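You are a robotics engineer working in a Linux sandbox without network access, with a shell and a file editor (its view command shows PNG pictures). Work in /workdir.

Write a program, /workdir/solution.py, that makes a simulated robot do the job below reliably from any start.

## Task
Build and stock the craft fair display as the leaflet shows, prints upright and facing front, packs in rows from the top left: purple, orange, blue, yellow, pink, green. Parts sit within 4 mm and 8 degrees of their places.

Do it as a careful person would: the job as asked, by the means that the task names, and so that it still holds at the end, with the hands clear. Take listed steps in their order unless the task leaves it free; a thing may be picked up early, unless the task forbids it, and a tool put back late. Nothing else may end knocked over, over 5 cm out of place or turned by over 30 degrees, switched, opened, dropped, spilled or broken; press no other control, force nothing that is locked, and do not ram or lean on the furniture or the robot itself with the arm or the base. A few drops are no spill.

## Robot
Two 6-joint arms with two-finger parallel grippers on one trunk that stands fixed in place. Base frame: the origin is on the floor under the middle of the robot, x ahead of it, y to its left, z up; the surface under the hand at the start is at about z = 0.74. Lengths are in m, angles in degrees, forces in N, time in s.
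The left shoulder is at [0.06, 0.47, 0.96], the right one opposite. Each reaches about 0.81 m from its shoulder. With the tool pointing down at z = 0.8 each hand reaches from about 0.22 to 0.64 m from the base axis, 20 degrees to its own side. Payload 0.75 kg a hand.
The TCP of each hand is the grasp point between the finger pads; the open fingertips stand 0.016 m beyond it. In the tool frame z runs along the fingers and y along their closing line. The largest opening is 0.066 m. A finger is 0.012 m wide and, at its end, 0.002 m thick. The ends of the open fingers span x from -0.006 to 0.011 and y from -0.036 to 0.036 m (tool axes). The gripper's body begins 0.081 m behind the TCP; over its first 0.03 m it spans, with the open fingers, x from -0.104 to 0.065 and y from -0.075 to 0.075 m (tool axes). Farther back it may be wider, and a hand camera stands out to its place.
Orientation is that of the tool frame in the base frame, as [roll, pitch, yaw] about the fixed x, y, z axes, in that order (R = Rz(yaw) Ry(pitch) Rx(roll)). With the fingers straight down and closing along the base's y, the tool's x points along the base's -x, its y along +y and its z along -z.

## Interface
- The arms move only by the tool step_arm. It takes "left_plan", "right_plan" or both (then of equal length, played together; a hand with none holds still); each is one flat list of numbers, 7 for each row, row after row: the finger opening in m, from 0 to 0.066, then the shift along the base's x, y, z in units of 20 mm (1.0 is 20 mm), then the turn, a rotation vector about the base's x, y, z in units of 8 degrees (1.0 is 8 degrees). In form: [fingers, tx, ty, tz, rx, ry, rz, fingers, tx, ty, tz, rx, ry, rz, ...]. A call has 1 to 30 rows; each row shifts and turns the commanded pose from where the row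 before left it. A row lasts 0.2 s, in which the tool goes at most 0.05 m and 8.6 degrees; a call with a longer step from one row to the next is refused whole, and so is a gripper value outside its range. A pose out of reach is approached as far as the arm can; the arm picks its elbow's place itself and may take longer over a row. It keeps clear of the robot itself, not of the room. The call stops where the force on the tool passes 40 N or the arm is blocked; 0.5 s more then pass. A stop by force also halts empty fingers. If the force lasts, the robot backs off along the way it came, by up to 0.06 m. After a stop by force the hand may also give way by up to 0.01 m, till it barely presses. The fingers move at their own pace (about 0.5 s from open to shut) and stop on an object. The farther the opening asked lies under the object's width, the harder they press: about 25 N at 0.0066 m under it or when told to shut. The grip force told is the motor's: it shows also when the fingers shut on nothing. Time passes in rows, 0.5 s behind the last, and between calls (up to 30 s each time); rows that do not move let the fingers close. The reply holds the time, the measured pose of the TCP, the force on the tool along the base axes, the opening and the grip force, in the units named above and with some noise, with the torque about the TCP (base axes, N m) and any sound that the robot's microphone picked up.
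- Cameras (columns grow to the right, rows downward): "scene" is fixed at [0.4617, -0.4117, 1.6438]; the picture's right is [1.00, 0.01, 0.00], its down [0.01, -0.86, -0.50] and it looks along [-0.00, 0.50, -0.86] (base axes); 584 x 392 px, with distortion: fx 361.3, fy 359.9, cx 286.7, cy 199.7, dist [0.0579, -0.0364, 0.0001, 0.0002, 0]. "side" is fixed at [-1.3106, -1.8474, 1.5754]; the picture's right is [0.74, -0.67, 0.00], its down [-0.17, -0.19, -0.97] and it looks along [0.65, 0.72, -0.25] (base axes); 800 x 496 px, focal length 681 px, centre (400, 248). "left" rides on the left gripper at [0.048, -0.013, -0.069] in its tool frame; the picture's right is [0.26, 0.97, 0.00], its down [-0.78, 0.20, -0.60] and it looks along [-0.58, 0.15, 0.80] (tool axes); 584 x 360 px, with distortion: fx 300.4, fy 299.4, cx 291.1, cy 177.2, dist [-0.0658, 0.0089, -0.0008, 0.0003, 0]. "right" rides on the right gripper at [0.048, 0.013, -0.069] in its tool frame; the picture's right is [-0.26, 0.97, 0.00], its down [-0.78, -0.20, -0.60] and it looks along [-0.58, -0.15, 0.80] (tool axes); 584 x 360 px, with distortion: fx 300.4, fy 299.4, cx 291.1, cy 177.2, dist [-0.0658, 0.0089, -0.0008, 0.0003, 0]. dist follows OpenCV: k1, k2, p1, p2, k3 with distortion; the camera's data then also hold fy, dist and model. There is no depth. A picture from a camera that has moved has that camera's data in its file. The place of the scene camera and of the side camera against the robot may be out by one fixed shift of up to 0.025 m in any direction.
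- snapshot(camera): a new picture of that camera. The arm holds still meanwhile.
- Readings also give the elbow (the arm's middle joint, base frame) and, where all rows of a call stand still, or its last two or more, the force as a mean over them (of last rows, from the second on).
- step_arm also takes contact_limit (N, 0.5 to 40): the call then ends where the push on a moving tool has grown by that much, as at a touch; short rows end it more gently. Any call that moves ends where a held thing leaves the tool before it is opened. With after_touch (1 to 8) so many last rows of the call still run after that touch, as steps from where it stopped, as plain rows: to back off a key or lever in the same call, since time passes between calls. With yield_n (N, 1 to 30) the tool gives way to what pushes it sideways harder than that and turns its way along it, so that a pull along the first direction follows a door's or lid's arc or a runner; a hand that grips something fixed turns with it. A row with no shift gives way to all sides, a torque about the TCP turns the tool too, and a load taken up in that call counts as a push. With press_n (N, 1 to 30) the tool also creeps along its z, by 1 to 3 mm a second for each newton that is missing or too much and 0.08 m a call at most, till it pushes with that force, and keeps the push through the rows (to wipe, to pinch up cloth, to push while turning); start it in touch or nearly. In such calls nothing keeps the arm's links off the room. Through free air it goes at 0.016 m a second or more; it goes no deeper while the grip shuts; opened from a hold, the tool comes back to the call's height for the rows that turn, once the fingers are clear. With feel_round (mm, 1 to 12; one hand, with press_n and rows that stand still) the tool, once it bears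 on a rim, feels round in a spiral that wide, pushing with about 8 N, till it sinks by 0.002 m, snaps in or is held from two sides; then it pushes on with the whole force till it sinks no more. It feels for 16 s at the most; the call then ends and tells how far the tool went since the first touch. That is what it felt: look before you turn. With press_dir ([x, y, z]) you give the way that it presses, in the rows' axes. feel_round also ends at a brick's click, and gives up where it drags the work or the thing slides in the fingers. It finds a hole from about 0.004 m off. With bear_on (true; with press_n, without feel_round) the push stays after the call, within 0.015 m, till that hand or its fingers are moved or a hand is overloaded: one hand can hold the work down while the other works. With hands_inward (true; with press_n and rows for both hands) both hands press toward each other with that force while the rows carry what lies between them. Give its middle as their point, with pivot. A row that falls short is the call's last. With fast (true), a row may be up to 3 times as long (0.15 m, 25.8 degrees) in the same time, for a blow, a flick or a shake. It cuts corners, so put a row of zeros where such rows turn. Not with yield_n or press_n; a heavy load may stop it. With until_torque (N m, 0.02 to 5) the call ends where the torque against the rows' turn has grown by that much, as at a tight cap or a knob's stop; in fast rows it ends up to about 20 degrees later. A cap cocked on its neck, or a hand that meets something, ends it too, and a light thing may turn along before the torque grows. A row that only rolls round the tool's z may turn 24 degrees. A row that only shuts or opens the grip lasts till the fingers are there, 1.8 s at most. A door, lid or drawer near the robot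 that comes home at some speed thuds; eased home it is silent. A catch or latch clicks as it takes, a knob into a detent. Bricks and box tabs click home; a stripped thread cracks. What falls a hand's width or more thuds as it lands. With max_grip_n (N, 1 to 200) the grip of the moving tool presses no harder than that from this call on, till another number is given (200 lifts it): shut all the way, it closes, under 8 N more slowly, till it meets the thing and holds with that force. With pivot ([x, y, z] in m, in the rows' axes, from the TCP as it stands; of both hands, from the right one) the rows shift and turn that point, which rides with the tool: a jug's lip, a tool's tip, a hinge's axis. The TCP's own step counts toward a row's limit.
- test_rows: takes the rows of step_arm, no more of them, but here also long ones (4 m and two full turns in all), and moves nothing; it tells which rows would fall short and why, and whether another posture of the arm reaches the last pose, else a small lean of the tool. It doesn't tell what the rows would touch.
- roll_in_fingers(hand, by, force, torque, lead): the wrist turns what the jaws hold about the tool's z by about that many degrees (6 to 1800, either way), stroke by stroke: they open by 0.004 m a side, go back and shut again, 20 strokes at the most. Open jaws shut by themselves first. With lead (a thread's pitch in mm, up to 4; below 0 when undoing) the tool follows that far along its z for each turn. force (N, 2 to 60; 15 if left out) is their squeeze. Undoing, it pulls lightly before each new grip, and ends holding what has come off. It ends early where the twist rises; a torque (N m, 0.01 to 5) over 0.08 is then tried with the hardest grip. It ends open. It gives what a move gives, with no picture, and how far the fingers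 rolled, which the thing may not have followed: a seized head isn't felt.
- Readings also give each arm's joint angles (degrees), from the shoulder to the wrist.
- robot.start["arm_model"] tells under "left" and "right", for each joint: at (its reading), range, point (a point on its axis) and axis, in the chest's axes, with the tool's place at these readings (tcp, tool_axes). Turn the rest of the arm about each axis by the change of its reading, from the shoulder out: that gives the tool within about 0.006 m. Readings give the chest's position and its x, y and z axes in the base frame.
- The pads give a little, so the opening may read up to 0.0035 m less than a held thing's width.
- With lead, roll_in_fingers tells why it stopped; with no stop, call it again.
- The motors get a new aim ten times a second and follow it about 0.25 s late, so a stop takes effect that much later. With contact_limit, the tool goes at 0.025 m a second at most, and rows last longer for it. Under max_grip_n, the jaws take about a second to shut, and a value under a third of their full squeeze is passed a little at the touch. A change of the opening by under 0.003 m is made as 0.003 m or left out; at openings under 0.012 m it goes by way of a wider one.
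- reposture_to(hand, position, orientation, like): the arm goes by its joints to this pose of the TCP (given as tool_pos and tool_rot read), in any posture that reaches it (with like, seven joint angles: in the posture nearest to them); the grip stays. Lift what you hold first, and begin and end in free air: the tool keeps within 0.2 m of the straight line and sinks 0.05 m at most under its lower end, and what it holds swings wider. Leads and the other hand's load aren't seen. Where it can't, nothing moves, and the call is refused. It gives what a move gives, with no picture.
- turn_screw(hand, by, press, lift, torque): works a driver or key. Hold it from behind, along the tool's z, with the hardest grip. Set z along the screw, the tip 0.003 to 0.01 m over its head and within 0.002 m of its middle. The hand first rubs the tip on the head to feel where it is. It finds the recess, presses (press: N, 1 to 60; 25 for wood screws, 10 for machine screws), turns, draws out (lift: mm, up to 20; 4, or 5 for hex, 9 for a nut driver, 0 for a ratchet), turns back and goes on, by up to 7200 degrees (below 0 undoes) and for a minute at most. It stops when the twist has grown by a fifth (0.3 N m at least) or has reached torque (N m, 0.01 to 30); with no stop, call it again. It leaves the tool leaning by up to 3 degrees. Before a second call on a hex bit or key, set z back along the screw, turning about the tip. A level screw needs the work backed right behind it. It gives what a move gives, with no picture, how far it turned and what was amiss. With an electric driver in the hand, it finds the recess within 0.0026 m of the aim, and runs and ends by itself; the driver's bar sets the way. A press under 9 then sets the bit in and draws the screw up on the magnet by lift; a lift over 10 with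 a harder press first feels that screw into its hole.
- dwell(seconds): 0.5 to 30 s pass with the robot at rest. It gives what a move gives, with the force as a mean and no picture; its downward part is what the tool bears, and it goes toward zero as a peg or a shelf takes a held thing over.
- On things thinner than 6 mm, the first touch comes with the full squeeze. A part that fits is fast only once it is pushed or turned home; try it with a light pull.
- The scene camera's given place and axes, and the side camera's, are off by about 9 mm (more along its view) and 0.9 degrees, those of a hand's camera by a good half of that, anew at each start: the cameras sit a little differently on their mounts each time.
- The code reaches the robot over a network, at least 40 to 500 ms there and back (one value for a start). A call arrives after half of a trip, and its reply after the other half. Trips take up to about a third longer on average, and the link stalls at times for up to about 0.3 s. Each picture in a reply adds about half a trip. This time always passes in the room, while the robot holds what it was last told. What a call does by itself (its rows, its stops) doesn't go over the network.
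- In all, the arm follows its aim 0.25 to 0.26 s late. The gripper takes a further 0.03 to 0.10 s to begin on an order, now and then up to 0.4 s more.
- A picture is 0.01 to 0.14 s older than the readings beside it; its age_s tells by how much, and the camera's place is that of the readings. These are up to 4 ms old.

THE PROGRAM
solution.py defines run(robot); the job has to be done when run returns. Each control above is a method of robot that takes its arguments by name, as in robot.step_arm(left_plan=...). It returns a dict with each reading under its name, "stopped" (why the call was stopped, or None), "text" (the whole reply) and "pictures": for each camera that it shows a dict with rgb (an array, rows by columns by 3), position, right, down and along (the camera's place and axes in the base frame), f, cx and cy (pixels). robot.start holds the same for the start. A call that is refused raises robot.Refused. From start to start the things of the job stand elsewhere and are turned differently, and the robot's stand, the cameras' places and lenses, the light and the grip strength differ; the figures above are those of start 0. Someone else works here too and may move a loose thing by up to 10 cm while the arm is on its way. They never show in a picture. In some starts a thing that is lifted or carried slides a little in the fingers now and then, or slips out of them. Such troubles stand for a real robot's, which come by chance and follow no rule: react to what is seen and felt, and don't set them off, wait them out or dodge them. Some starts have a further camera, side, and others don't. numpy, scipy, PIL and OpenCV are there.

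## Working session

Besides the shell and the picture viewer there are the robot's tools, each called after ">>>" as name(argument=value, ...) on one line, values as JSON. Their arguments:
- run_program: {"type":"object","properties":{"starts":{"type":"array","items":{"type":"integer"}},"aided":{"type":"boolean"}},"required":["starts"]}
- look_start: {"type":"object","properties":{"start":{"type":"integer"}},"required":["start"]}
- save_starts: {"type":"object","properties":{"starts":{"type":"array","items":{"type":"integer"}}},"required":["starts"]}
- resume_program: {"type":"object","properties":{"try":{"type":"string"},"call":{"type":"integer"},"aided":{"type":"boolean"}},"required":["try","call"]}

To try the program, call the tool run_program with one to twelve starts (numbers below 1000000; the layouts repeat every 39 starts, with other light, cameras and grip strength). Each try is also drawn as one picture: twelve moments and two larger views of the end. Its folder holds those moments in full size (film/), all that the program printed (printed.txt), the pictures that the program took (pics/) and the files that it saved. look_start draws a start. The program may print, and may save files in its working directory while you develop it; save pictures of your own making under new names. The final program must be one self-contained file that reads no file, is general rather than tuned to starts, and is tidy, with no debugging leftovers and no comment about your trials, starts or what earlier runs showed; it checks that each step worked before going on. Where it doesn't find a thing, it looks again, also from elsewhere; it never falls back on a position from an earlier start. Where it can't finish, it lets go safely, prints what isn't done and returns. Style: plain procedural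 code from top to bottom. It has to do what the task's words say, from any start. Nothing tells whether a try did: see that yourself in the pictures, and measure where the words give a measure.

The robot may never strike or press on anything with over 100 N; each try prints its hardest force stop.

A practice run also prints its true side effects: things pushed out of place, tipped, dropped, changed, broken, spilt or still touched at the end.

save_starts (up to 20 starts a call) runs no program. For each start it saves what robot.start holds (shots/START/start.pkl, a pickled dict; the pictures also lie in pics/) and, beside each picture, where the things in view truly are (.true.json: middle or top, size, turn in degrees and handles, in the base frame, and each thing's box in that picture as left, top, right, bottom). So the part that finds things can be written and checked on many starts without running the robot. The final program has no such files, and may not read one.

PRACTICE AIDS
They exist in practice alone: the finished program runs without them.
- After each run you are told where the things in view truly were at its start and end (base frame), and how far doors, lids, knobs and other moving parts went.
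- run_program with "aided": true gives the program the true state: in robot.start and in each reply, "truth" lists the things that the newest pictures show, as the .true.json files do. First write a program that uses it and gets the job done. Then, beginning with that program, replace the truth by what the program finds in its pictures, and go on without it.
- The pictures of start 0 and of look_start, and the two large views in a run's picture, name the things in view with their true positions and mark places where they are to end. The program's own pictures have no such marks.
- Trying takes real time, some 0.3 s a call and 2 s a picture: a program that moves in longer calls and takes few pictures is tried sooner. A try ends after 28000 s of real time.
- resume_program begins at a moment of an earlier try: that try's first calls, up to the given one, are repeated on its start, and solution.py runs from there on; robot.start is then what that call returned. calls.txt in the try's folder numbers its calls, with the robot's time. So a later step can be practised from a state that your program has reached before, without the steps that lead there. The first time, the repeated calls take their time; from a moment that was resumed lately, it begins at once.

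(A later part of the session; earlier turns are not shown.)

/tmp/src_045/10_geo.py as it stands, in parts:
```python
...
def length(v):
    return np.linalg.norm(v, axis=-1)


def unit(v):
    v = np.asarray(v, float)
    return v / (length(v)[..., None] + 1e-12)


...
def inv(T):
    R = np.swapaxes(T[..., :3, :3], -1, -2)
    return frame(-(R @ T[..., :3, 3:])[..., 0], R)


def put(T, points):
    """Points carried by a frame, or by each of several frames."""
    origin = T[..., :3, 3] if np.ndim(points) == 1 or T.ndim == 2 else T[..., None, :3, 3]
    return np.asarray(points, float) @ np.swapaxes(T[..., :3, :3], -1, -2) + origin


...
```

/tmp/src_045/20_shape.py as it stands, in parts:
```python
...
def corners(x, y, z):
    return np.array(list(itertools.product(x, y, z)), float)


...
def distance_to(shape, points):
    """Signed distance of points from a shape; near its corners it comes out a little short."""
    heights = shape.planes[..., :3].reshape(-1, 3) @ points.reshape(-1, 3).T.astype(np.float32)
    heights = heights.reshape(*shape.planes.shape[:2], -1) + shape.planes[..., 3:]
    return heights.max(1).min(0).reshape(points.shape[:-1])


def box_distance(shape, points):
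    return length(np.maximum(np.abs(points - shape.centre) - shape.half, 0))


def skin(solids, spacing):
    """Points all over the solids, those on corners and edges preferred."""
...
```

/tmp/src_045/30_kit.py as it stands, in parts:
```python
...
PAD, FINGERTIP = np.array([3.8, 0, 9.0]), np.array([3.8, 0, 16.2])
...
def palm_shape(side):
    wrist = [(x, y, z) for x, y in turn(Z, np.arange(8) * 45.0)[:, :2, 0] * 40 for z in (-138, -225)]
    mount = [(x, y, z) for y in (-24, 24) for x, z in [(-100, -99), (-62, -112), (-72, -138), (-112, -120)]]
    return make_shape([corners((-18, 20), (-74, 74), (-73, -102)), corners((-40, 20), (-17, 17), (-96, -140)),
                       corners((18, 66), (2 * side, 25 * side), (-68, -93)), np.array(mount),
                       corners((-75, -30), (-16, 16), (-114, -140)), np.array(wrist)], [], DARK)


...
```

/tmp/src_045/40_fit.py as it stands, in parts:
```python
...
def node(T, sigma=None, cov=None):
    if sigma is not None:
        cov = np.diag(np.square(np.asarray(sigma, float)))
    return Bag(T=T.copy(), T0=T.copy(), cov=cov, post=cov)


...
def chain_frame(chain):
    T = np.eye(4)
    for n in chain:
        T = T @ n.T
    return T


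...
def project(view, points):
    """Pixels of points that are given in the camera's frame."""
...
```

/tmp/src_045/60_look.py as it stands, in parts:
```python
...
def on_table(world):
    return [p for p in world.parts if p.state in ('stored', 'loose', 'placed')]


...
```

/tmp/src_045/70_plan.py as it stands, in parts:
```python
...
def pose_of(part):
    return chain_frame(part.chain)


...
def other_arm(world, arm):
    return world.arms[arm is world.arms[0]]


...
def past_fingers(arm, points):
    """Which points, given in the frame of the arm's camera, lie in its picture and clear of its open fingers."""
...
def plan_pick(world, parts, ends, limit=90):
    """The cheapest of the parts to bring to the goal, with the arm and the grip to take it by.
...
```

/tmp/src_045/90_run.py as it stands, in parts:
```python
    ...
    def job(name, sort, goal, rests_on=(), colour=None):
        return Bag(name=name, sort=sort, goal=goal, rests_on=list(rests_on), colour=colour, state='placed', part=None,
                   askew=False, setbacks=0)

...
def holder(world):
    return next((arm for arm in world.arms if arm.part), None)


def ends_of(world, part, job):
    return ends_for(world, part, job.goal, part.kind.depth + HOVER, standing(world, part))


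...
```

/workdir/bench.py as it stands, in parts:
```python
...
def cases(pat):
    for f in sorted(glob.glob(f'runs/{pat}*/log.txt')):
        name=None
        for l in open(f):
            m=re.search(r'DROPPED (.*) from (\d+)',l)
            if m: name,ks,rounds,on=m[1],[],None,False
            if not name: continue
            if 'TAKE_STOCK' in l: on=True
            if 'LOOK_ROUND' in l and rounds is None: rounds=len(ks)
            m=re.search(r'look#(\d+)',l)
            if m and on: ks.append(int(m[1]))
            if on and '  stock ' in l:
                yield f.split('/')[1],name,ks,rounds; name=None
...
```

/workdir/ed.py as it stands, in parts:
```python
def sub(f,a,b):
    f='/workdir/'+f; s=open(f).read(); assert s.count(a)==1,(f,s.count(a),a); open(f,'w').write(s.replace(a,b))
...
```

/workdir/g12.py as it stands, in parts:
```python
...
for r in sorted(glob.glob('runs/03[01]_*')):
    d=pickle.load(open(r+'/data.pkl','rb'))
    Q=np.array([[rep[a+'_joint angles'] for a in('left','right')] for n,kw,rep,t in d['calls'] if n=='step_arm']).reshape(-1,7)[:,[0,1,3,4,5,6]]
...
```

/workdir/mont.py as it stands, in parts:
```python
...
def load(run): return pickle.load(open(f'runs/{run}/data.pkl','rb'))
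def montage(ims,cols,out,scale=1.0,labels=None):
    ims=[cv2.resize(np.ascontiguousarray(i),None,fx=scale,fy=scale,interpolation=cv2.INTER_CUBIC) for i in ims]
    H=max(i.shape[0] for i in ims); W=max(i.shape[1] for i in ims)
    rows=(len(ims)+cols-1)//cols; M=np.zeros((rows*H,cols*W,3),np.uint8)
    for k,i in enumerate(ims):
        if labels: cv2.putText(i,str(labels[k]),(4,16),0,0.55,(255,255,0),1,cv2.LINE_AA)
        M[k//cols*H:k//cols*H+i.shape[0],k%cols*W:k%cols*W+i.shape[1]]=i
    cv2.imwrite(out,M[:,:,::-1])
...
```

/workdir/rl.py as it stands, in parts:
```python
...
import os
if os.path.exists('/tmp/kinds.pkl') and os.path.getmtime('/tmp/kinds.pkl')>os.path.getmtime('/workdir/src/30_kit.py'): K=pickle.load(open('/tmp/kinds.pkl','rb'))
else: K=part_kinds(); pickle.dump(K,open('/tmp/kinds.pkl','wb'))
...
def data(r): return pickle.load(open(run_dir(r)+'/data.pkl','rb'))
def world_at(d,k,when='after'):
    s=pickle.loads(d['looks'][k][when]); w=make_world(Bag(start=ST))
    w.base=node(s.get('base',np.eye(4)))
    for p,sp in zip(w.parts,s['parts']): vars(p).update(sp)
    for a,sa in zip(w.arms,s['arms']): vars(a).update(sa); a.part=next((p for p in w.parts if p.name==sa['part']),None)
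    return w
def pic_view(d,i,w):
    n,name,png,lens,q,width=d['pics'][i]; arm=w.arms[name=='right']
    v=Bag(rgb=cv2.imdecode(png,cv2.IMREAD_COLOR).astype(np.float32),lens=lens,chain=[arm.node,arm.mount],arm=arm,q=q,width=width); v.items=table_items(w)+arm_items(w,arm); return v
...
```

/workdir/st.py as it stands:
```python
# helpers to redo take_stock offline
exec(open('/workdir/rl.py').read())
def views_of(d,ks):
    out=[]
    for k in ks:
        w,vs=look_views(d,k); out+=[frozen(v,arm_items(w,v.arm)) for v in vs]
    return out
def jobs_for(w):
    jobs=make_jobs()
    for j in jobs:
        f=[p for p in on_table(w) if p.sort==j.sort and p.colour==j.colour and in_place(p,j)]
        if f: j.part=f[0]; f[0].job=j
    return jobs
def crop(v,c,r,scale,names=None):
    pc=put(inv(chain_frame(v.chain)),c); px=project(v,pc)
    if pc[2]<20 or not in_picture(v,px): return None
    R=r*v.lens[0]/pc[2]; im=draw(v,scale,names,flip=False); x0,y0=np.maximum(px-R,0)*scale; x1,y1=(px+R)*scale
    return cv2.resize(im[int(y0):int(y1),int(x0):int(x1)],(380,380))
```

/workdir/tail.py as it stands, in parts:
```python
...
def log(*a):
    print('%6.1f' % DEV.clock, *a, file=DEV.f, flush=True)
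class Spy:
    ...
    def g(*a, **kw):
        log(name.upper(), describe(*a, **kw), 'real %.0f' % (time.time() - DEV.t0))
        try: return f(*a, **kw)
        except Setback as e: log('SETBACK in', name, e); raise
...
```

View /workdir/v/m.png

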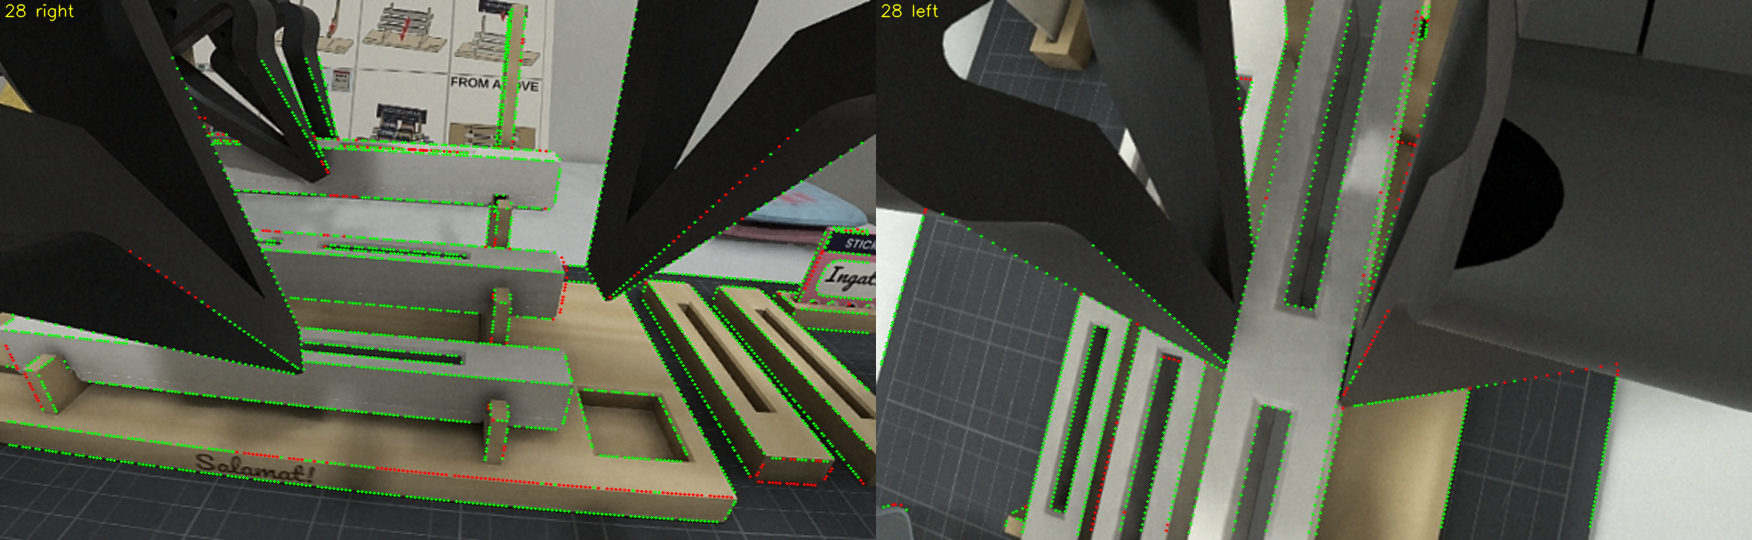

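```bash
cd /workdir && sed -n '1,421p' src/70_plan.py
```

```text
# ---------------------------------------------------------------- planning: room, routes and views

MARGIN, BACK, HOVER = 24, 38, 18
PARKED = np.array([12, -15, 100, 0, 85, 0.0])


def pose_of(part):
    return chain_frame(part.chain)


def in_hand(arm):
    return chain_frame(arm.part.chain[1:])


def other_arm(world, arm):
    return world.arms[arm is world.arms[0]]


def finger_gap(arm):
    return int(round(arm.grip_width if arm.part else arm.opening))


def fixed(world):
    """What stands fast, as obstacles."""
    return ([(shape, world.base.T if name == 'base' else np.eye(4)) for name, shape in world.fixtures.items()]
            + [(shape, np.eye(4)) for shape in world.room] + [(world.stand, world.arms[0].first_base @ inv(world.arms[0].shoulder))])


def bulks(parts):
    return [(p.kind.bulk, pose_of(p)) for p in parts]


def standing(world, but=None):
    return fixed(world) + bulks(p for p in on_table(world) if p is not but)


def arm_bodies(arm, q, opening=None):
    """The shapes of an arm and of what it holds, with their clouds and their frames at q."""
    upper, fore, tool = arm_frames(arm, q)
    shapes = [hand_shape(arm.side, finger_gap(arm) if opening is None else opening), *link_shapes()]
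    bodies = [(shape, shape.cloud, F) for shape, F in zip(shapes, (tool, upper, fore))]
    if arm.part:
        bodies.append((arm.part.kind.bulk, arm.part.kind.cloud, tool @ in_hand(arm)))
    return bodies


def swept_by(arm, postures):
    return [(shape, F) for shape, _, frames in arm_bodies(arm, np.array(postures)) for F in frames]


def room_for(arm, q, obstacles, most=MARGIN, opening=None):
    room = np.full(len(q), float(most))
    for shape, cloud, frames in arm_bodies(arm, q, opening):
        close_in(room, cloud, frames, obstacles + [(shoulder_shape(), arm.base)] * (shape is not link_shapes()[0]))
    return room


def posture_cost(q):
    """The price of a nearly stretched elbow or a nearly straight wrist; inf beyond the joints' limits."""
    cost = (np.maximum(48 - q[..., 2], 0) / 14) ** 2 + (np.maximum(32 - q[..., 4], 0) / 10) ** 2
    return np.where(((q > LOW) & (q < HIGH)).all(-1), cost, np.inf)


def room_cost(room):
    return np.where(room > 2.5, (12 / np.maximum(room, 1)) ** 2, np.inf)


def swing_cost(q, r):
    return np.abs((q - r) * [2, 2, 1.5, 1, 1, 1]).max(-1) / 100


def joint_line(arm, a, b):
    """Postures from a to b, with the rows that it takes to get to each."""
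    path = np.linspace(a, b, int(np.abs((b - a) * [7, 7, 5, 2, 2, 1]).max() / 9) + 2)
    tool = tool_at(arm, path)
    far, angle = gap(tool[:-1], tool[1:])
    rows = np.maximum.reduce([far / 40, angle / 7.6, np.abs(np.diff(path, axis=0)).max(1) / 9])
    return path, np.r_[0, np.cumsum(rows + 1e-6)]


def escapes(arm, q):
    """Postures next to q that lead away from the table."""
    tool = tool_at(arm, q)
    moved = joints_for(arm, np.array([raised(tool, 45), raised(tool, 100), raised(drawn_back(tool, 50), 15)]))
    options = np.vstack([moved, q - np.outer([7, 14, 24], np.eye(6)[1])])
    return [q] + list(options[np.isfinite(posture_cost(options)) & (np.abs(options - q).max(1) < 50)])


def find_route(arm, goal, obstacles):
    """The quickest route found that keeps its distance, with the most that it falls short of that distance."""
    start, rng = arm.plan[-1], np.random.default_rng(0)
    ends = np.array([start, goal])
    end_tools, end_room = tool_at(arm, ends), room_for(arm, ends, obstacles)
    checked = {}

    def overhang(path):
        """A mild price on carrying a part out to the table's front edge."""
        x = tool_at(arm, path)[:, 0, 3]
        return min(min(-190, end_tools[:, 0, 3].min() - 20) - x.min(), 60) / 20 if arm.part else -np.inf

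    def shortfall(a, b):
        key = (*a, *b)
        if key not in checked:
            path = joint_line(arm, a, b)[0]
            far, angle = zip(*(gap(T, tool_at(arm, path)) for T in end_tools))
            wanted = (end_room[:, None] - 1.5 + 0.2 * (np.array(far) + np.array(angle))).min(0)
            checked[key] = max((np.minimum(wanted, MARGIN) - room_for(arm, path, obstacles)).max(), overhang(path))
        return checked[key]

    def duration(route):
        return swing_cost(np.array(route[:-1]), np.array(route[1:])).sum()

    pairs = list(itertools.product(escapes(arm, start), escapes(arm, goal)))
    detours = np.clip((start + goal) / 2 + rng.normal([-8, -20, 10, 0, 0, 0], [15, 15, 15, 20, 20, 20], (12, 6)), LOW, HIGH)
    plain = sorted(([start, a, b, goal] for a, b in pairs), key=duration)
    roundabout = sorted(([start, a, c, b, goal] for a, b in pairs for c in detours), key=duration)
    best = None, np.inf
    for route in plain + roundabout:
        short = -np.inf
        for k in np.argsort([np.abs(b - a).max() for a, b in zip(route, route[1:])]):
            if short < best[1]:
                short = max(short, shortfall(route[k], route[k + 1]))
        if short < best[1]:
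            best = route, short
        if best[1] <= 0 or len(checked) > (160 if best[1] > 4 else 70):
            break
    return best


def follow(arm, route):
    """Queue a route, slower at its ends and bends."""
    for a, b in zip(route, route[1:]):
        path, rows = joint_line(arm, a, b)
        if rows[-1] > 0.01:
            pace = np.ones(int(np.ceil(rows[-1] + 1.2)))
            pace[0], pace[-1] = 0.5, 0.3
            at = np.cumsum(pace) / pace.sum() * rows[-1]
            add_rows(arm, np.array([np.interp(at, rows, joint) for joint in path.T]).T)


def make_way(world, arm, bodies, refuge):
    """Queue a move of the arm toward the posture refuge, till it is well clear of the bodies."""
    tool = tool_at(arm, arm.plan[-1])
    options = np.vstack([joints_for(arm, np.array([raised(tool, 70), raised(drawn_back(tool, 70), 60)])),
                         np.linspace(escapes(arm, arm.plan[-1])[-1], PARKED, 7)])
    options = options[np.isfinite(posture_cost(options))] if refuge is None else refuge[None]
    clear = np.flatnonzero(room_for(arm, options, bodies + standing(world), MARGIN + 20) >= MARGIN + 20 * (refuge is None))
    travel(world, arm, options[clear[0]] if len(clear) else PARKED)


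def travel(world, arm, goal, then=(), refuge=None):
    """Queue a safe move to the posture goal, with the other arm clear of it and of the postures in then."""
    other, table = other_arm(world, arm), standing(world)
    if len(then) and room_for(arm, np.array([goal, *then]), swept_by(other, other.plan[-1:])).min() < MARGIN:
        make_way(world, other, swept_by(arm, [arm.plan[-1], goal, *then]), refuge)
    route, short = find_route(arm, goal, table + swept_by(other, other.plan[-1:]))
    if short > 4 and len(then) and not other.part and np.abs(other.plan[-1] - PARKED).max() > 5:
        travel(world, other, PARKED)
        return travel(world, arm, goal)
    if short > MARGIN - 10:
        raise Setback(f'no free way for the {arm.name} arm')
    path, meanwhile = np.vstack([joint_line(arm, a, b)[0] for a, b in zip(route, route[1:])]), other.plan[len(arm.rows):-1]
    if meanwhile and room_for(arm, path[::2], swept_by(other, meanwhile[::2]), MARGIN + 10).min() < MARGIN + 10:
        pause(arm, len(other.rows) - len(arm.rows))
    pause(other, max(len(arm.rows) - len(other.rows), 0) * bool(other.rows))
    follow(arm, route)


def stand_by(arm, T, obstacles):
    """A pose near T that has room for the errors of a quick move, and from which the way to T is straight."""
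    ways = unit([Z, Z - 0.4 * X, Z - X, Z + 0.4 * X, Z - T[:3, 2]])
    steps = np.arange(0, 85, 12.0)
    poses = frame(ways[:, None] * steps[:, None]) @ T
    q = joints_for(arm, poses.reshape(-1, 4, 4))
    room = np.where(np.isfinite(posture_cost(q)), room_for(arm, q, obstacles, MARGIN - 2), -9).reshape(len(ways), -1)
    usable = np.cumprod(room > room[:, :1] - 1, 1)
    return poses[np.unravel_index(np.argmax(usable * (100 + room - 0.08 * steps)), room.shape)]


def hidden(eye, points, obstacles):
    blocked = np.zeros(len(points), bool)
    for shape, T in obstacles:
        local = inv(T)
        blocked |= ray_hits(shape, put(local, eye), (points - eye) @ local[:3, :3].T) < 1
    return blocked


def past_fingers(arm, points):
    """Which points, given in the frame of the arm's camera, lie in its picture and clear of its open fingers."""
    rays, eye = cells((-0.95, 0.96), (-0.55, 0.56), 0.025) + Z, arm.mount.T
    clear = ~hidden(put(eye, 12 * Z), put(eye, 300 * rays.reshape(-1, 3)), [(hand_shape(arm.side, WIDE_OPEN), np.eye(4))])
    clear = np.pad(clear.reshape(rays.shape[:2]), 1)
    index = np.round((points[..., :2] / np.maximum(points[..., 2:], 1) - rays[0, 0, :2]) / 0.025).astype(int) + 1
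    index = np.clip(index, 0, np.array(clear.shape) - 1)
    return clear[index[..., 0], index[..., 1]]


def find_view(world, arm, points, near, far, others, slope=(15, 80), wish=0.7, heading=(-126, 126)):
    """A posture from which the arm's camera sees the points, clear of the table's things and of the others;
    None if there is none. wish is what the sight is worth against the way there."""
    rng, count = np.random.default_rng(world.effort), 5000
    down, heading, distance = (rng.uniform(*span, count) for span in (np.radians(slope), np.radians(heading), (near, far)))
    sight = np.c_[np.cos(down) * np.cos(heading), np.cos(down) * np.sin(heading), -np.sin(down)]
    right = unit(np.cross(sight, rng.normal(size=(count, 3))))
    targets = points.mean(0) + rng.normal(size=(count, 3)) * points.std(0) / 2
    cameras = frame(targets - sight * distance[:, None], np.stack([right, np.cross(sight, right), sight], -1)) @ spin(0, 9)
    q = joints_for(arm, cameras @ inv(arm.mount.T))
    cost = 0.5 * posture_cost(q) + 1.2 * swing_cost(q, arm.plan[-1]) + distance / 100
    cameras, q, cost = (v[np.isfinite(cost)] for v in (cameras, q, cost))
    framed = past_fingers(arm, put(inv(cameras), points))
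    order = np.argsort(cost + wish / (framed.mean(1) + 0.02) ** 1.5)
    obstacles, chosen = standing(world) + others, []
    for some in np.array_split(order, 1 + len(order) // 200):
        chosen += list(some[room_for(arm, q[some], obstacles, MARGIN + 6, WIDE_OPEN) >= MARGIN + 6][:40 - len(chosen)])
        if len(chosen) >= 20:
            break
    for k in chosen:
        cost[k] += wish / ((framed[k] & ~hidden(cameras[k, :3, 3], points, obstacles)).mean() + 0.02) ** 1.5
    return q[min(chosen, key=lambda k: cost[k])] if chosen else None


# ---------------------------------------------------------------- planning: grips and handovers

HANDOVER_COST = 7
POISE, PRESS, TRAIL = 7, 4, 14


def some_grips(grips, rows):
    return Bag(T=grips.T[rows], width=grips.width[rows], cost=grips.cost[rows], lean=grips.lean, sink=grips.sink)


def held_grip(arm):
    return Bag(T=inv(in_hand(arm))[None], width=np.array([arm.grip_width]), cost=np.zeros(1), lean=np.eye(4), sink=0)


def grip_costs(kind, grips):
    """The price of a grip by itself: far from the part's middle, its weight has a long lever."""
    return grips.cost + (length(put(grips.T, PAD) - kind.shape.centre) / 60) ** 2


def station_costs(arm, kind, grips, pose, lift, obstacles):
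    """The price of taking or leaving the part at pose with each grip, and the posture there."""
    T = pose @ grips.lean @ grips.T
    stops = np.stack([T, drawn_back(T, 12), drawn_back(T, 25), drawn_back(T, BACK), raised(T, lift / 2), raised(T, lift)])
    q = joints_for(arm, stops[[0, 3, 5]])
    lever = (np.cross(put(pose, kind.shape.centre) - put(T, PAD), Z) * T[:, :3, 1]).sum(1)
    looking_up = np.maximum((T @ arm.mount.T)[:, 2, 2] + 0.5, 0)
    cost = posture_cost(q).max(0) + (lever / 30) ** 2 + 3 * looking_up + swing_cost(q[0], PARKED) / 2
    cost[np.abs(q - q[0]).max((0, 2)) > 40] = np.inf
    for width in np.unique(grips.width):
        rows = np.flatnonzero(np.isfinite(cost) & (grips.width == width))
        room = np.full(len(rows), 14.0)
        for k, stop in enumerate(stops[:, rows]):
            close_in(room, hand_shape(arm.side, opening_for(width) if k < 4 else int(width)).cloud, stop, obstacles)
        close_in(room, link_shapes()[1].cloud, arm_frames(arm, q[0, rows])[1], obstacles)
        cost[rows] += room_cost(room)
    return cost, q[0]


def hands_room(giver, given, taken):
    """The room between the two hands for each pair of grips, as one comes in and the other leaves."""
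    room = np.full(len(given.T), 16.0)
    for a, b in set(zip(given.width, taken.width)):
        rows = np.flatnonzero((given.width == a) & (taken.width == b))
        part = room[rows]
        for leave, come in [(0, 0), (0, 19), (19, 0), (0, BACK), (BACK, 0)]:
            frames = inv(drawn_back(given.T[rows], leave)) @ drawn_back(taken.T[rows], come)
            close_in(part, hand_shape(-giver.side, opening_for(b)).cloud, frames,
                     [(hand_shape(giver.side, opening_for(a)), np.eye(4))])
        room[rows] = part
    return room


def best_pairs(giver, given, before, taken, after, limit, count=4):
    """The cheapest pairs of grips that fit on the part together, as (price, giver's grip, taker's grip)."""
    i, j = np.flatnonzero(before < limit), np.flatnonzero(after < limit)
    i, j = np.repeat(i, len(j)), np.tile(j, len(i))
    spine = np.array([(3, 0, 10), (0, 0, -10), (0, 0, -30), (0, 0, -50), (0, 0, -85), (0, 60, -85), (0, -60, -85),
                      (50, 0, -80), (-85, 0, -115), (0, 0, -140)])
    girth = np.array([8, 13, 20, 26, 22, 18, 18, 10, 20, 38])
    order = np.argsort(before[i] + after[j], kind='stable')
    pairs = []
    for first in range(0, min(len(order), 60000), 1500):
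        a, b = i[order[first:first + 1500]], j[order[first:first + 1500]]
        if before[a[0]] + after[b[0]] + 1 > limit:
            break
        apart = length(put(given.T[a], spine)[:, :, None] - put(taken.T[b], spine)[:, None]) - girth - girth[:, None]
        likely = apart.min((1, 2)) > np.where(np.maximum(given.width[a], taken.width[b]) > 30, -8, 4)
        a, b = a[likely], b[likely]
        price = before[a] + after[b] + 1.5 * room_cost(hands_room(giver, some_grips(given, a), some_grips(taken, b)))
        pairs = sorted(pairs + [p for p in zip(price, a, b) if p[0] < limit])[:count]
        if len(pairs) == count:
            limit = pairs[-1][0]
    return pairs


def find_meeting(world, giver, given, taken, near, onward, part):
    """Where in the air the part can change hands: its pose, or None. near and onward are the two arms'
    postures before and after; given and taken are single grips."""
    taker, rng, count = other_arm(world, giver), np.random.default_rng(world.effort), 3000
    between = (giver.base[:3, 3] + taker.base[:3, 3]) / 2
    middles = np.c_[rng.uniform(-150, -30, count), between[1] + rng.uniform(-110, 110, count), rng.uniform(150, 290, count)]
    swings = rng.normal(size=(count, 3)) * rng.uniform(10, 80, (count, 1))
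    R = Rotation.from_rotvec(swings, degrees=True).as_matrix() @ (tool_at(giver, near) @ inv(given.T[0]))[:3, :3]
    poses = frame(middles, R) @ frame(-part.kind.shape.centre)
    stops = [joints_for(arm, np.stack([poses @ g.T, drawn_back(poses @ g.T, BACK + 15)])) for arm, g in ((giver, given), (taker, taken))]
    cost = 2 * (swing_cost(stops[0][0], near) + swing_cost(stops[1][0], onward)) + swing_cost(stops[1][0], taker.q)
    for q in stops:
        cost += 2 * posture_cost(q - [0, 0, 12, 0, 8, 0]).max(0) + np.where(np.abs(q[1] - q[0]).max(1) < 30, 0, np.inf)
    chosen = np.argsort(cost)[:150]
    chosen = chosen[np.isfinite(cost[chosen])]
    room, table = np.full(len(chosen), MARGIN + 6.0), standing(world, part)
    close_in(room, part.kind.cloud, poses[chosen], table)
    for arm, q, grip in zip((giver, taker), stops, (given, taken)):
        for k in (0, 1):
            close_in(room, hand_shape(arm.side, opening_for(grip.width[0])).cloud, tool_at(arm, q[k, chosen]), table)
    for k in chosen[room >= MARGIN + 6][:20]:
        bodies = [arm_bodies(arm, q[:, k], 20)[:3] for arm, q in zip((giver, taker), stops)]
        spare = np.full(2, float(MARGIN))
        for mine, theirs in (bodies, bodies[::-1]):
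            for _, cloud, frames in mine:
                close_in(spare, cloud, frames, [(shape, F[0]) for shape, _, F in theirs[1:]])
        if spare.min() >= MARGIN:
            return poses[k]
    return None


def ends_for(world, part, goal, lift, obstacles):
    """For each arm, the price of leaving the part at its goal with each grip, the way round and the posture."""
    ends = {}
    for arm in world.arms:
        found = [station_costs(arm, part.kind, part.kind.grips, goal @ spin(2, t), lift, obstacles) for t in part.kind.turns]
        cost, q = (np.array(column) for column in zip(*found))
        way, rows = cost.argmin(0), np.arange(cost.shape[1])
        ends[arm.name] = Bag(cost=cost[way, rows] + grip_costs(part.kind, part.kind.grips), q=q[way, rows])
    return ends


def plan_from(world, part, arm, grips, before, postures, ends, limit, twice=False):
    """The cheapest way on from one of the grips by a handover, or by two, as a plan; None if there is none."""
    taker, all_grips = other_arm(world, arm), part.kind.grips
    after, onward = ends[taker.name].cost, ends[taker.name].q
    if twice:
        between, after = grip_costs(part.kind, all_grips), np.full(len(after), np.inf)
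        firsts = best_pairs(arm, grips, before, all_grips, between, limit, 300)
        usable = np.where(np.isin(np.arange(len(after)), [b for _, _, b in firsts]), between, np.inf)
        for price, a, _ in reversed(best_pairs(taker, all_grips, usable, all_grips, ends[arm.name].cost, limit, 12)):
            after[a] = price + HANDOVER_COST
        onward = np.tile(PARKED, (len(after), 1))
    for price, a, b in best_pairs(arm, grips, before, all_grips, after, limit - HANDOVER_COST, 8):
        given, taken = some_grips(grips, [a]), some_grips(all_grips, [b])
        pose = find_meeting(world, arm, given, taken, postures[a], onward[b], part)
        if pose is not None:
            return Bag(cost=price + HANDOVER_COST, part=part, arm=arm, grip=given, taken=taken, meeting=pose)
    return None


def lift_for(part):
    return (part.kind.depth if part.state == 'placed' else HOLDER_DEPTH * (part.state == 'stored')) + HOVER + 6


def ways_to_take(world, part, pose, obstacles):
    """For each arm and each set of grips: the price of taking the part at pose with each grip, and the posture."""
    for arm, grips in itertools.product(world.arms, [part.kind.grips] + part.kind.makeshifts * (part.state == 'loose')):
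        yield arm, grips, *station_costs(arm, part.kind, grips, pose, lift_for(part), obstacles)


def plan_pick(world, parts, ends, limit=90):
    """The cheapest of the parts to bring to the goal, with the arm and the grip to take it by.
    After repeated setbacks, the choice is varied."""
    best, starts, rng = None, [], np.random.default_rng(world.effort)
    for part in parts:
        for arm, grips, cost, q in ways_to_take(world, part, pose_of(part), standing(world, part)):
            cost = cost + rng.random(len(cost)) * 5 * max(world.effort - 1, 0)
            starts.append((cost + grip_costs(part.kind, grips), q, part, arm, grips))
            if not grips.sink:
                total = cost + grips.cost - part.kind.grips.cost + ends[arm.name].cost + swing_cost(q, ends[arm.name].q)
                if total.min() < limit:
                    limit = total.min()
                    best = Bag(cost=limit, part=part, arm=arm, grip=some_grips(grips, [total.argmin()]), taken=None)
    for twice in (False, True):
        for cost, q, part, arm, grips in sorted(starts, key=lambda s: s[0].min()):
            if cost.min() + HANDOVER_COST * (1 + 3 * twice) < limit:
                plan = plan_from(world, part, arm, grips, cost, q, ends, limit, twice)
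                if plan:
                    best, limit = plan, plan.cost
    return best


def ease(world, part, pose, obstacles):
    """The price of the easiest grip on the part."""
    return min(100, *((cost + grip_costs(part.kind, grips)).min() for _, grips, cost, _ in ways_to_take(world, part, pose, obstacles)))


def plan_slide(world, part):
    """How a lying part that offers no grip can be slid to where it does, as a plan; None if it can't."""
    pose, shape, points, obstacles = pose_of(part), part.kind.shape, part.kind.cloud.bundles.reshape(-1, 3), standing(world, part)
    axis = np.abs(pose[2, :3]).argmax()
    up = np.eye(3)[axis] * np.sign(pose[2, axis])
    core, options = make_cloud(shape.centre + (points - shape.centre) * np.maximum(1 - 3 / shape.half, 0) + 2 * up), []
    for way in turn(up, np.arange(0, 360, 30.0)) @ np.roll(up, 1):
        shifts, room = np.outer(np.arange(31) * 8.0, way), np.ones(31)
        poses = pose @ frame(shifts)
        close_in(room, core, poses, obstacles)
        astray = box_distance(world.fixtures['mat'], put(poses, shape.centre) * [1, 1, 0] - Z)
        options += [(ease(world, part, poses[k], obstacles) + astray[k] + k / 3, shifts[:k + 1])
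                    for k in (2, 4, 7, 11, 16, 23, 30) if room[1:k + 1].min() > 0]
    R = Rotation.random(2000, np.random.default_rng(world.effort)).as_matrix()
    R = R[R[:, :, 2] @ up < -0.65]
    spot = points.mean(0) + up * ((shape.centre - points.mean(0)) @ up + shape.half[axis] + POISE)
    presses = Bag(T=frame(spot, R) @ frame(-FINGERTIP), width=np.zeros(len(R), int), cost=10 + 10 * R[:, :, 2] @ up,
                  lean=np.eye(4), sink=0)
    for price, shifts in sorted(options, key=lambda option: option[0])[:12]:
        stops = pose @ frame(np.linspace(shifts[0], shifts[-1], 2 + len(shifts) // 5))
        costs = presses.cost + np.max([[station_costs(arm, part.kind, presses, T, HOVER, obstacles)[0] for arm in world.arms]
                                       for T in stops], 0)
        a, k = np.unravel_index(costs.argmin(), costs.shape)
        if price < 100 and costs[a, k] < 60 and shape.half[axis] < 20:
            return Bag(cost=costs[a, k], part=part, arm=world.arms[a], grip=some_grips(presses, [k]), up=up, shift=shifts[-1])
    return None
```

```bash
cd /workdir && cat > g26.py <<'EOF'
exec(open('st.py').read())
cands=[]
for r in ('045_start172','045_start176','045_start178'):
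    d=data(r)
    for k,L in enumerate(d['looks']):
        if len(L['arms'])<2: continue
        w=world_at(d,k)
        for i in L['pics']:
            name=d['pics'][i][1]; a=w.arms[name=='right']; o=other_arm(w,a)
            cam=a.node.T@a.mount.T; lens=d['pics'][i][3]
            pc=put(inv(cam)@o.node.T,np.array([-30,0,-105.])); eye=put(inv(o.node.T),cam[:3,3])-[-30,0,-105]
            if pc[2]>50 and abs(pc[0]/pc[2])<.75 and abs(pc[1]/pc[2])<.42 and past_fingers(a,pc[None])[0]: cands.append((r,k,i,length(eye),unit(eye)))
print(len(cands))
ims=[];lab=[]
for want in [(-1,0,0),(-.8,0,.6),(-.6,.7,.3),(-.6,-.7,.3),(0,1,0),(0,-1,0),(-.2,0,1),(-.4,.5,.7)]:
    r,k,i,dist,e=max(cands,key=lambda c:c[4]@unit(np.array(want,float))-c[3]/2500)
    d=data(r); w=world_at(d,k); v=pic_view(d,i,w); o=other_arm(w,v.arm); F=inv(chain_frame(v.chain))@o.node.T; S=4
    im=cv2.resize((255*(np.clip(v.rgb,0,255)/255)**0.5).astype(np.uint8),None,fx=S,fy=S,interpolation=cv2.INTER_CUBIC)
    for j,col in ((0,(255,0,0)),(1,(0,255,0)),(4,(0,128,255))):
        s=palm_shape(o.side).solids[j]
        for a,b in itertools.combinations(s,2):
            if (np.abs(a-b)>1e-6).sum()==1:
                pa,pb=((project(v,put(F,x))+.5)*S).astype(int) if False else [((project(v,put(F,x))+.5)*S).astype(int) for x in (a,b)]
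                cv2.line(im,tuple(map(int,pa)),tuple(map(int,pb)),col,1,cv2.LINE_AA)
    c=(project(v,put(F,np.array([-25,0,-105.])))*S).astype(int); R=int(300*S*95/dist)
    im=cv2.copyMakeBorder(im,R,R,R,R,cv2.BORDER_CONSTANT)[c[1]:c[1]+2*R,c[0]:c[0]+2*R]
    ims.append(cv2.resize(im,(480,480))); lab.append(f'{k} {e.round(1)} {dist:.0f}')
montage(ims,4,'/workdir/v/m.png',1,lab)
EOF
sed -i 's/pa,pb=((project(v,put(F,x))+.5)\*S).astype(int) if False else /pa,pb=/' g26.py; OMP_NUM_THREADS=1 python g26.py
```

```text
14
```

View /workdir/v/m.png

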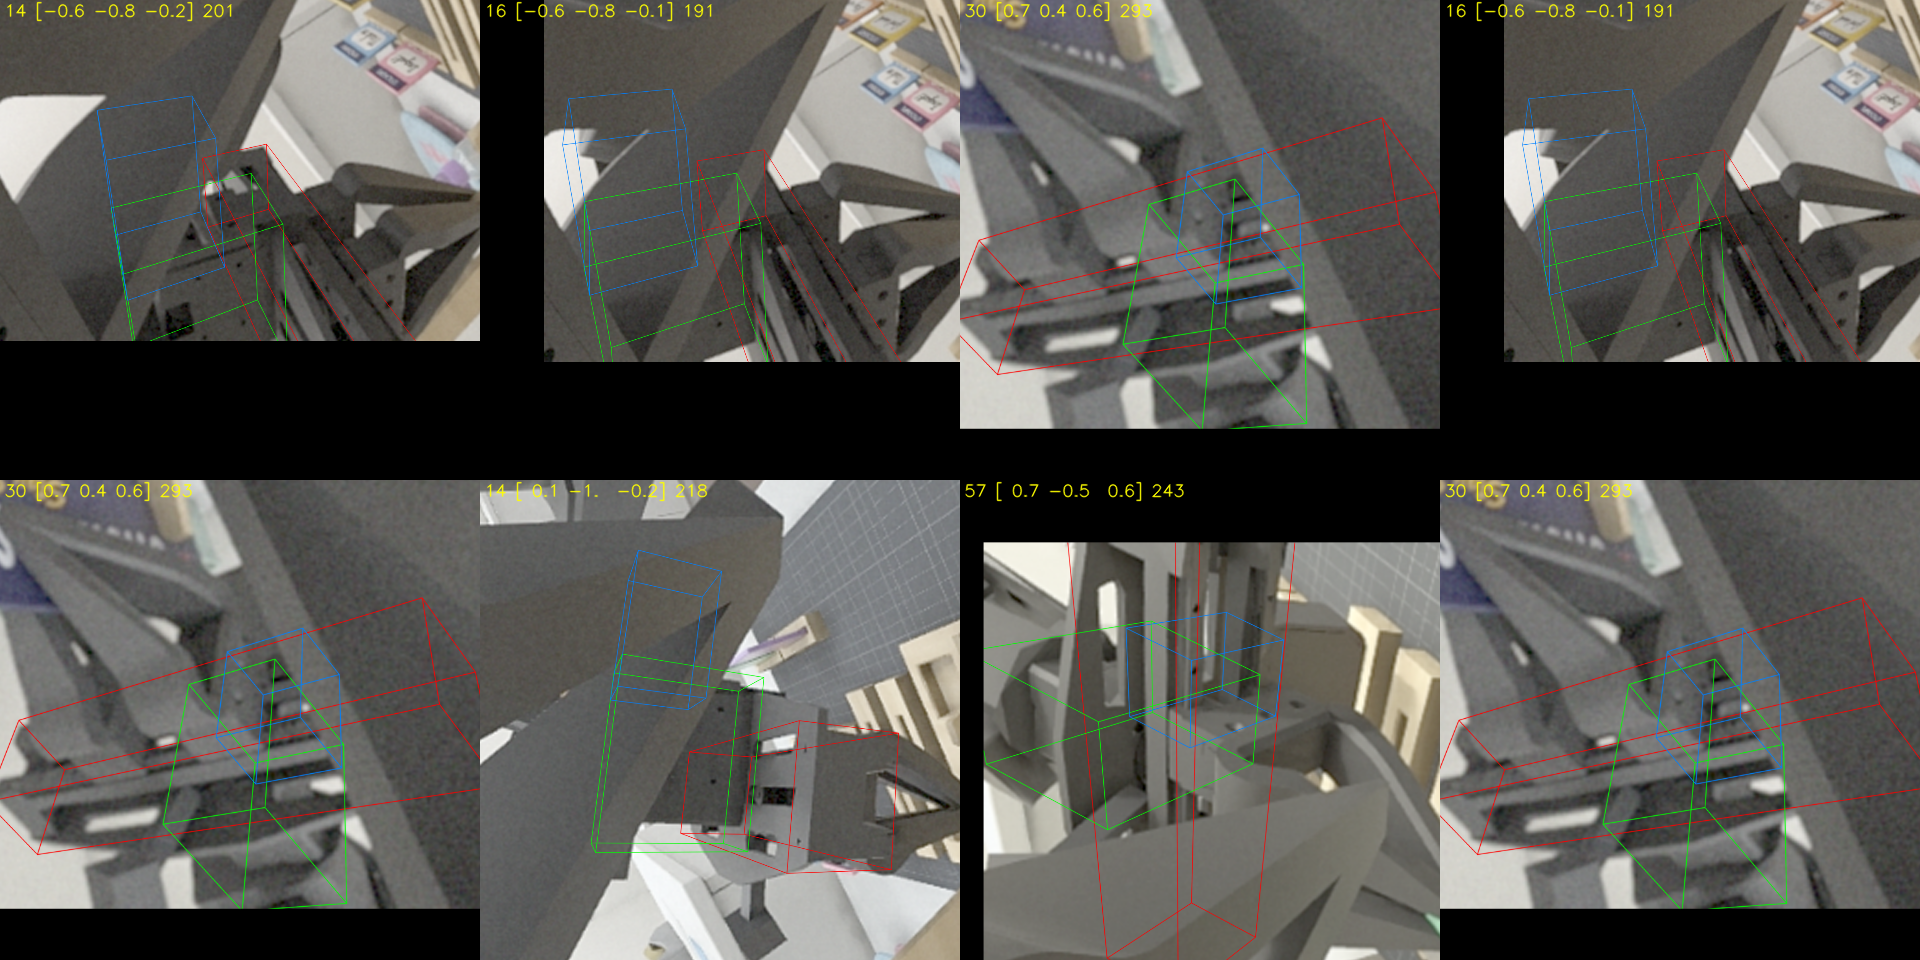

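```bash
cd /workdir && cat > g27.py <<'EOF'
exec(open('st.py').read())
import re
np.set_printoptions(precision=0)
S={s:[skin([x],3) for x in palm_shape(s).solids] for s in (-1,1)}
rows=[]
for f in sorted(glob.glob('runs/03[0145]_start*')+glob.glob('runs/045_start*')):
    if not os.path.exists(f+'/data.pkl'): continue
    d=pickle.load(open(f+'/data.pkl','rb'))
    for k,L in enumerate(d['looks']):
        if len(L['arms'])<2 or not L['parts']: continue
        w=world_at(d,k); a=next((a for a in w.arms if a.part),None)
        if not a or a.name!=L['arms'][1]: continue
        T=a.node.T
        if T[2,3]>230: continue
        best=(99,)
        for i,pts0 in enumerate(S[a.side]):
            pts=put(T,pts0)
            for p in on_table(w):
                if box_distance(p.kind.bulk,put(inv(pose_of(p)),pts)).min()>12: continue
                dd=distance_to(p.kind.bulk,put(inv(pose_of(p)),pts))
                if dd.min()<best[0]: best=(round(float(dd.min()),1),i,p.name,pts0[dd.argmin()].round())
        if best[0]<10: rows.append((best[0],f[5:],k,a.name,a.part.name,round(pose_of(a.part)[2,3],1),*best[1:]))
for r in sorted(rows,key=lambda r:r[0]):
    if '171' not in r[1] or r[2] in (28,): print(*r)
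EOF
OMP_NUM_THREADS=1 python g27.py | head -50; grep -h "PICK_UP" runs/03[0145]_start*/log.txt runs/045*/log.txt | awk '{for(i=1;i<=NF;i++) if($i=="cost") print $(i+1), $3}' | sort -rn | head -30 | tr '\n' ';'
```

```text
3.1 045_start171 28 left shelf 1 79.5 1 side 2 [-37. -17. -96.]
4.6 045_start172 35 left pack 1 77.1 5 spray [ -33.   16. -195.]
4.9 034_start151 27 left shelf 3 71.7 1 side 2 [-40. -17. -96.]
4.9 034_start151 29 left shelf 3 72.5 1 side 2 [-40. -17. -96.]
7.0 045_start172 48 right pack 3 52.4 3 spray [-100.  -24.  -99.]
7.3 034_start152 49 right pack 3 53.0 3 spray [-100.  -24.  -99.]
7.9 031_start141 42 left shelf 3 69.4 1 side 2 [-40. -17. -96.]
8.2 034_start154 28 left shelf 3 69.5 1 side 1 [-40. -17. -96.]
8.3 045_start179 27 left shelf 1 69.1 1 side 1 [-40. -17. -96.]
8.6 030_start125 27 left shelf 2 69.6 1 side 1 [-40. -17. -96.]
8.6 031_start140 33 left shelf 2 69.3 1 side 1 [-40. -17. -96.]
8.6 034_start152 36 left pack 1 77.4 5 spray [  25.  -30. -186.]
8.9 030_start130 27 left shelf 2 69.3 1 side 1 [-40. -16. -96.]
8.9 030_start133 54 left pack 1 77.0 5 spray [  37.   -8. -201.]
9.0 031_start135 26 left shelf 3 70.2 1 side 1 [-40. -17. -96.]
9.0 045_start178 26 left shelf 3 68.2 1 side 1 [-40. -17. -96.]
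9.2 030_start133 45 left shelf 3 69.2 1 side 1 [-40. -17. -96.]
9.2 034_start150 41 left shelf 1 69.4 0 side 1 [ 20.  51. -85.]
9.3 031_start144 25 left shelf 2 69.4 1 side 1 [-40. -17. -96.]
9.4 031_start137 63 left shelf 1 70.1 1 side 1 [-40. -17. -96.]
9.6 034_start153 27 left shelf 3 69.3 1 side 1 [-40. -17. -96.]
9.6 034_start157 28 left shelf 3 69.0 1 side 1 [-40. -16. -96.]
59.9 shelf;58.9 shelf;57.9 shelf;56.6 shelf;43.9 shelf;40.8 shelf;40.3 shelf;36.4 shelf;35.9 shelf;35.7 shelf;35.4 shelf;35.1 shelf;34.9 shelf;33.8 shelf;26.5 sign;26.4 shelf;26.3 sign;26.3 sign;26.3 shelf;26.2 sign;26.2 sign;25.8 sign;25.7 sign;25.4 shelf;24.5 shelf;23.5 shelf;21.8 shelf;18.9 spray;18.9 shelf;18.8 spray;
```

```bash
cd /workdir && cat > g28.py <<'EOF'
exec(open('st.py').read())
import re
def gs(g): T = g.T[0]; return 'p%s a%s' % (put(T, PAD).round().astype(int), T[:3, 2].round(2))
def go(f):
    d=pickle.load(open(f+'/data.pkl','rb')); k=None; out=[]; seen=set()
    for l in open(f+'/log.txt'):
        m=re.search(r'look#(\d+)',l)
        if m: k=int(m[1])
        m=re.search(r'DO_JOB (.*) real',l)
        if m: name=m[1]
        m=re.search(r'PICK_UP (.*) (left|right) cost ([\d.]+) lean\S+ sink\S+ w\d+ (p.*) c\[',l)
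        if m and name not in seen and (len(sys.argv)<3 or name in sys.argv[2]):
            seen.add(name); w=world_at(d,k); jobs=jobs_for(w); job=next(j for j in jobs if j.name==name); p=next(p for p in w.parts if p.name==m[1])
            if p.sort!=job.sort or p.state=='missing' or holder(w): continue
            plan=plan_pick(w,[p],ends_of(w,p,job))
            new='NONE' if not plan else '%s %.1f %s %s'%(plan.arm.name,plan.cost,gs(plan.grip),'H' if plan.taken else '')
            if not plan or plan.cost>float(m[3])+1.5: out.append(f'{f[5:]} {name}: {m[2]} {m[3]} {m[4]} -> {new}')
    return '\n'.join(out)
from multiprocessing import Pool
with Pool(2) as P:
    for s in P.imap(go,sorted(sum((glob.glob(f'runs/{x}*') for x in sys.argv[1].split()),[]))):
        if s: print(s,flush=True)
EOF
python - <<'EOF'
exec(open('/workdir/ed.py').read())
sub('src/30_kit.py','corners((-40, 20), (-17, 17), (-96, -140))','corners((-44, 20), (-22, 22), (-94, -140))')
EOF
OMP_NUM_THREADS=1 python rl.py 045_start171 '[28]' 2 1; time OMP_NUM_THREADS=1 python g28.py '045 034' 'top shelf, middle shelf'
```

```text
034_start151 top shelf: left 25.4 p[ 0  0 15] a[ 0.    0.5  -0.87] -> left 36.6 p[  0 -12  15] a[ 0. -0. -1.] H
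045_start171 top shelf: left 21.8 p[ 0  0 15] a[ 0.   -0.5  -0.87] -> left 37.6 p[  0 -12  15] a[ 0. -0. -1.] H
real	0m13.612s
user	0m25.602s
sys	0m0.599s
```

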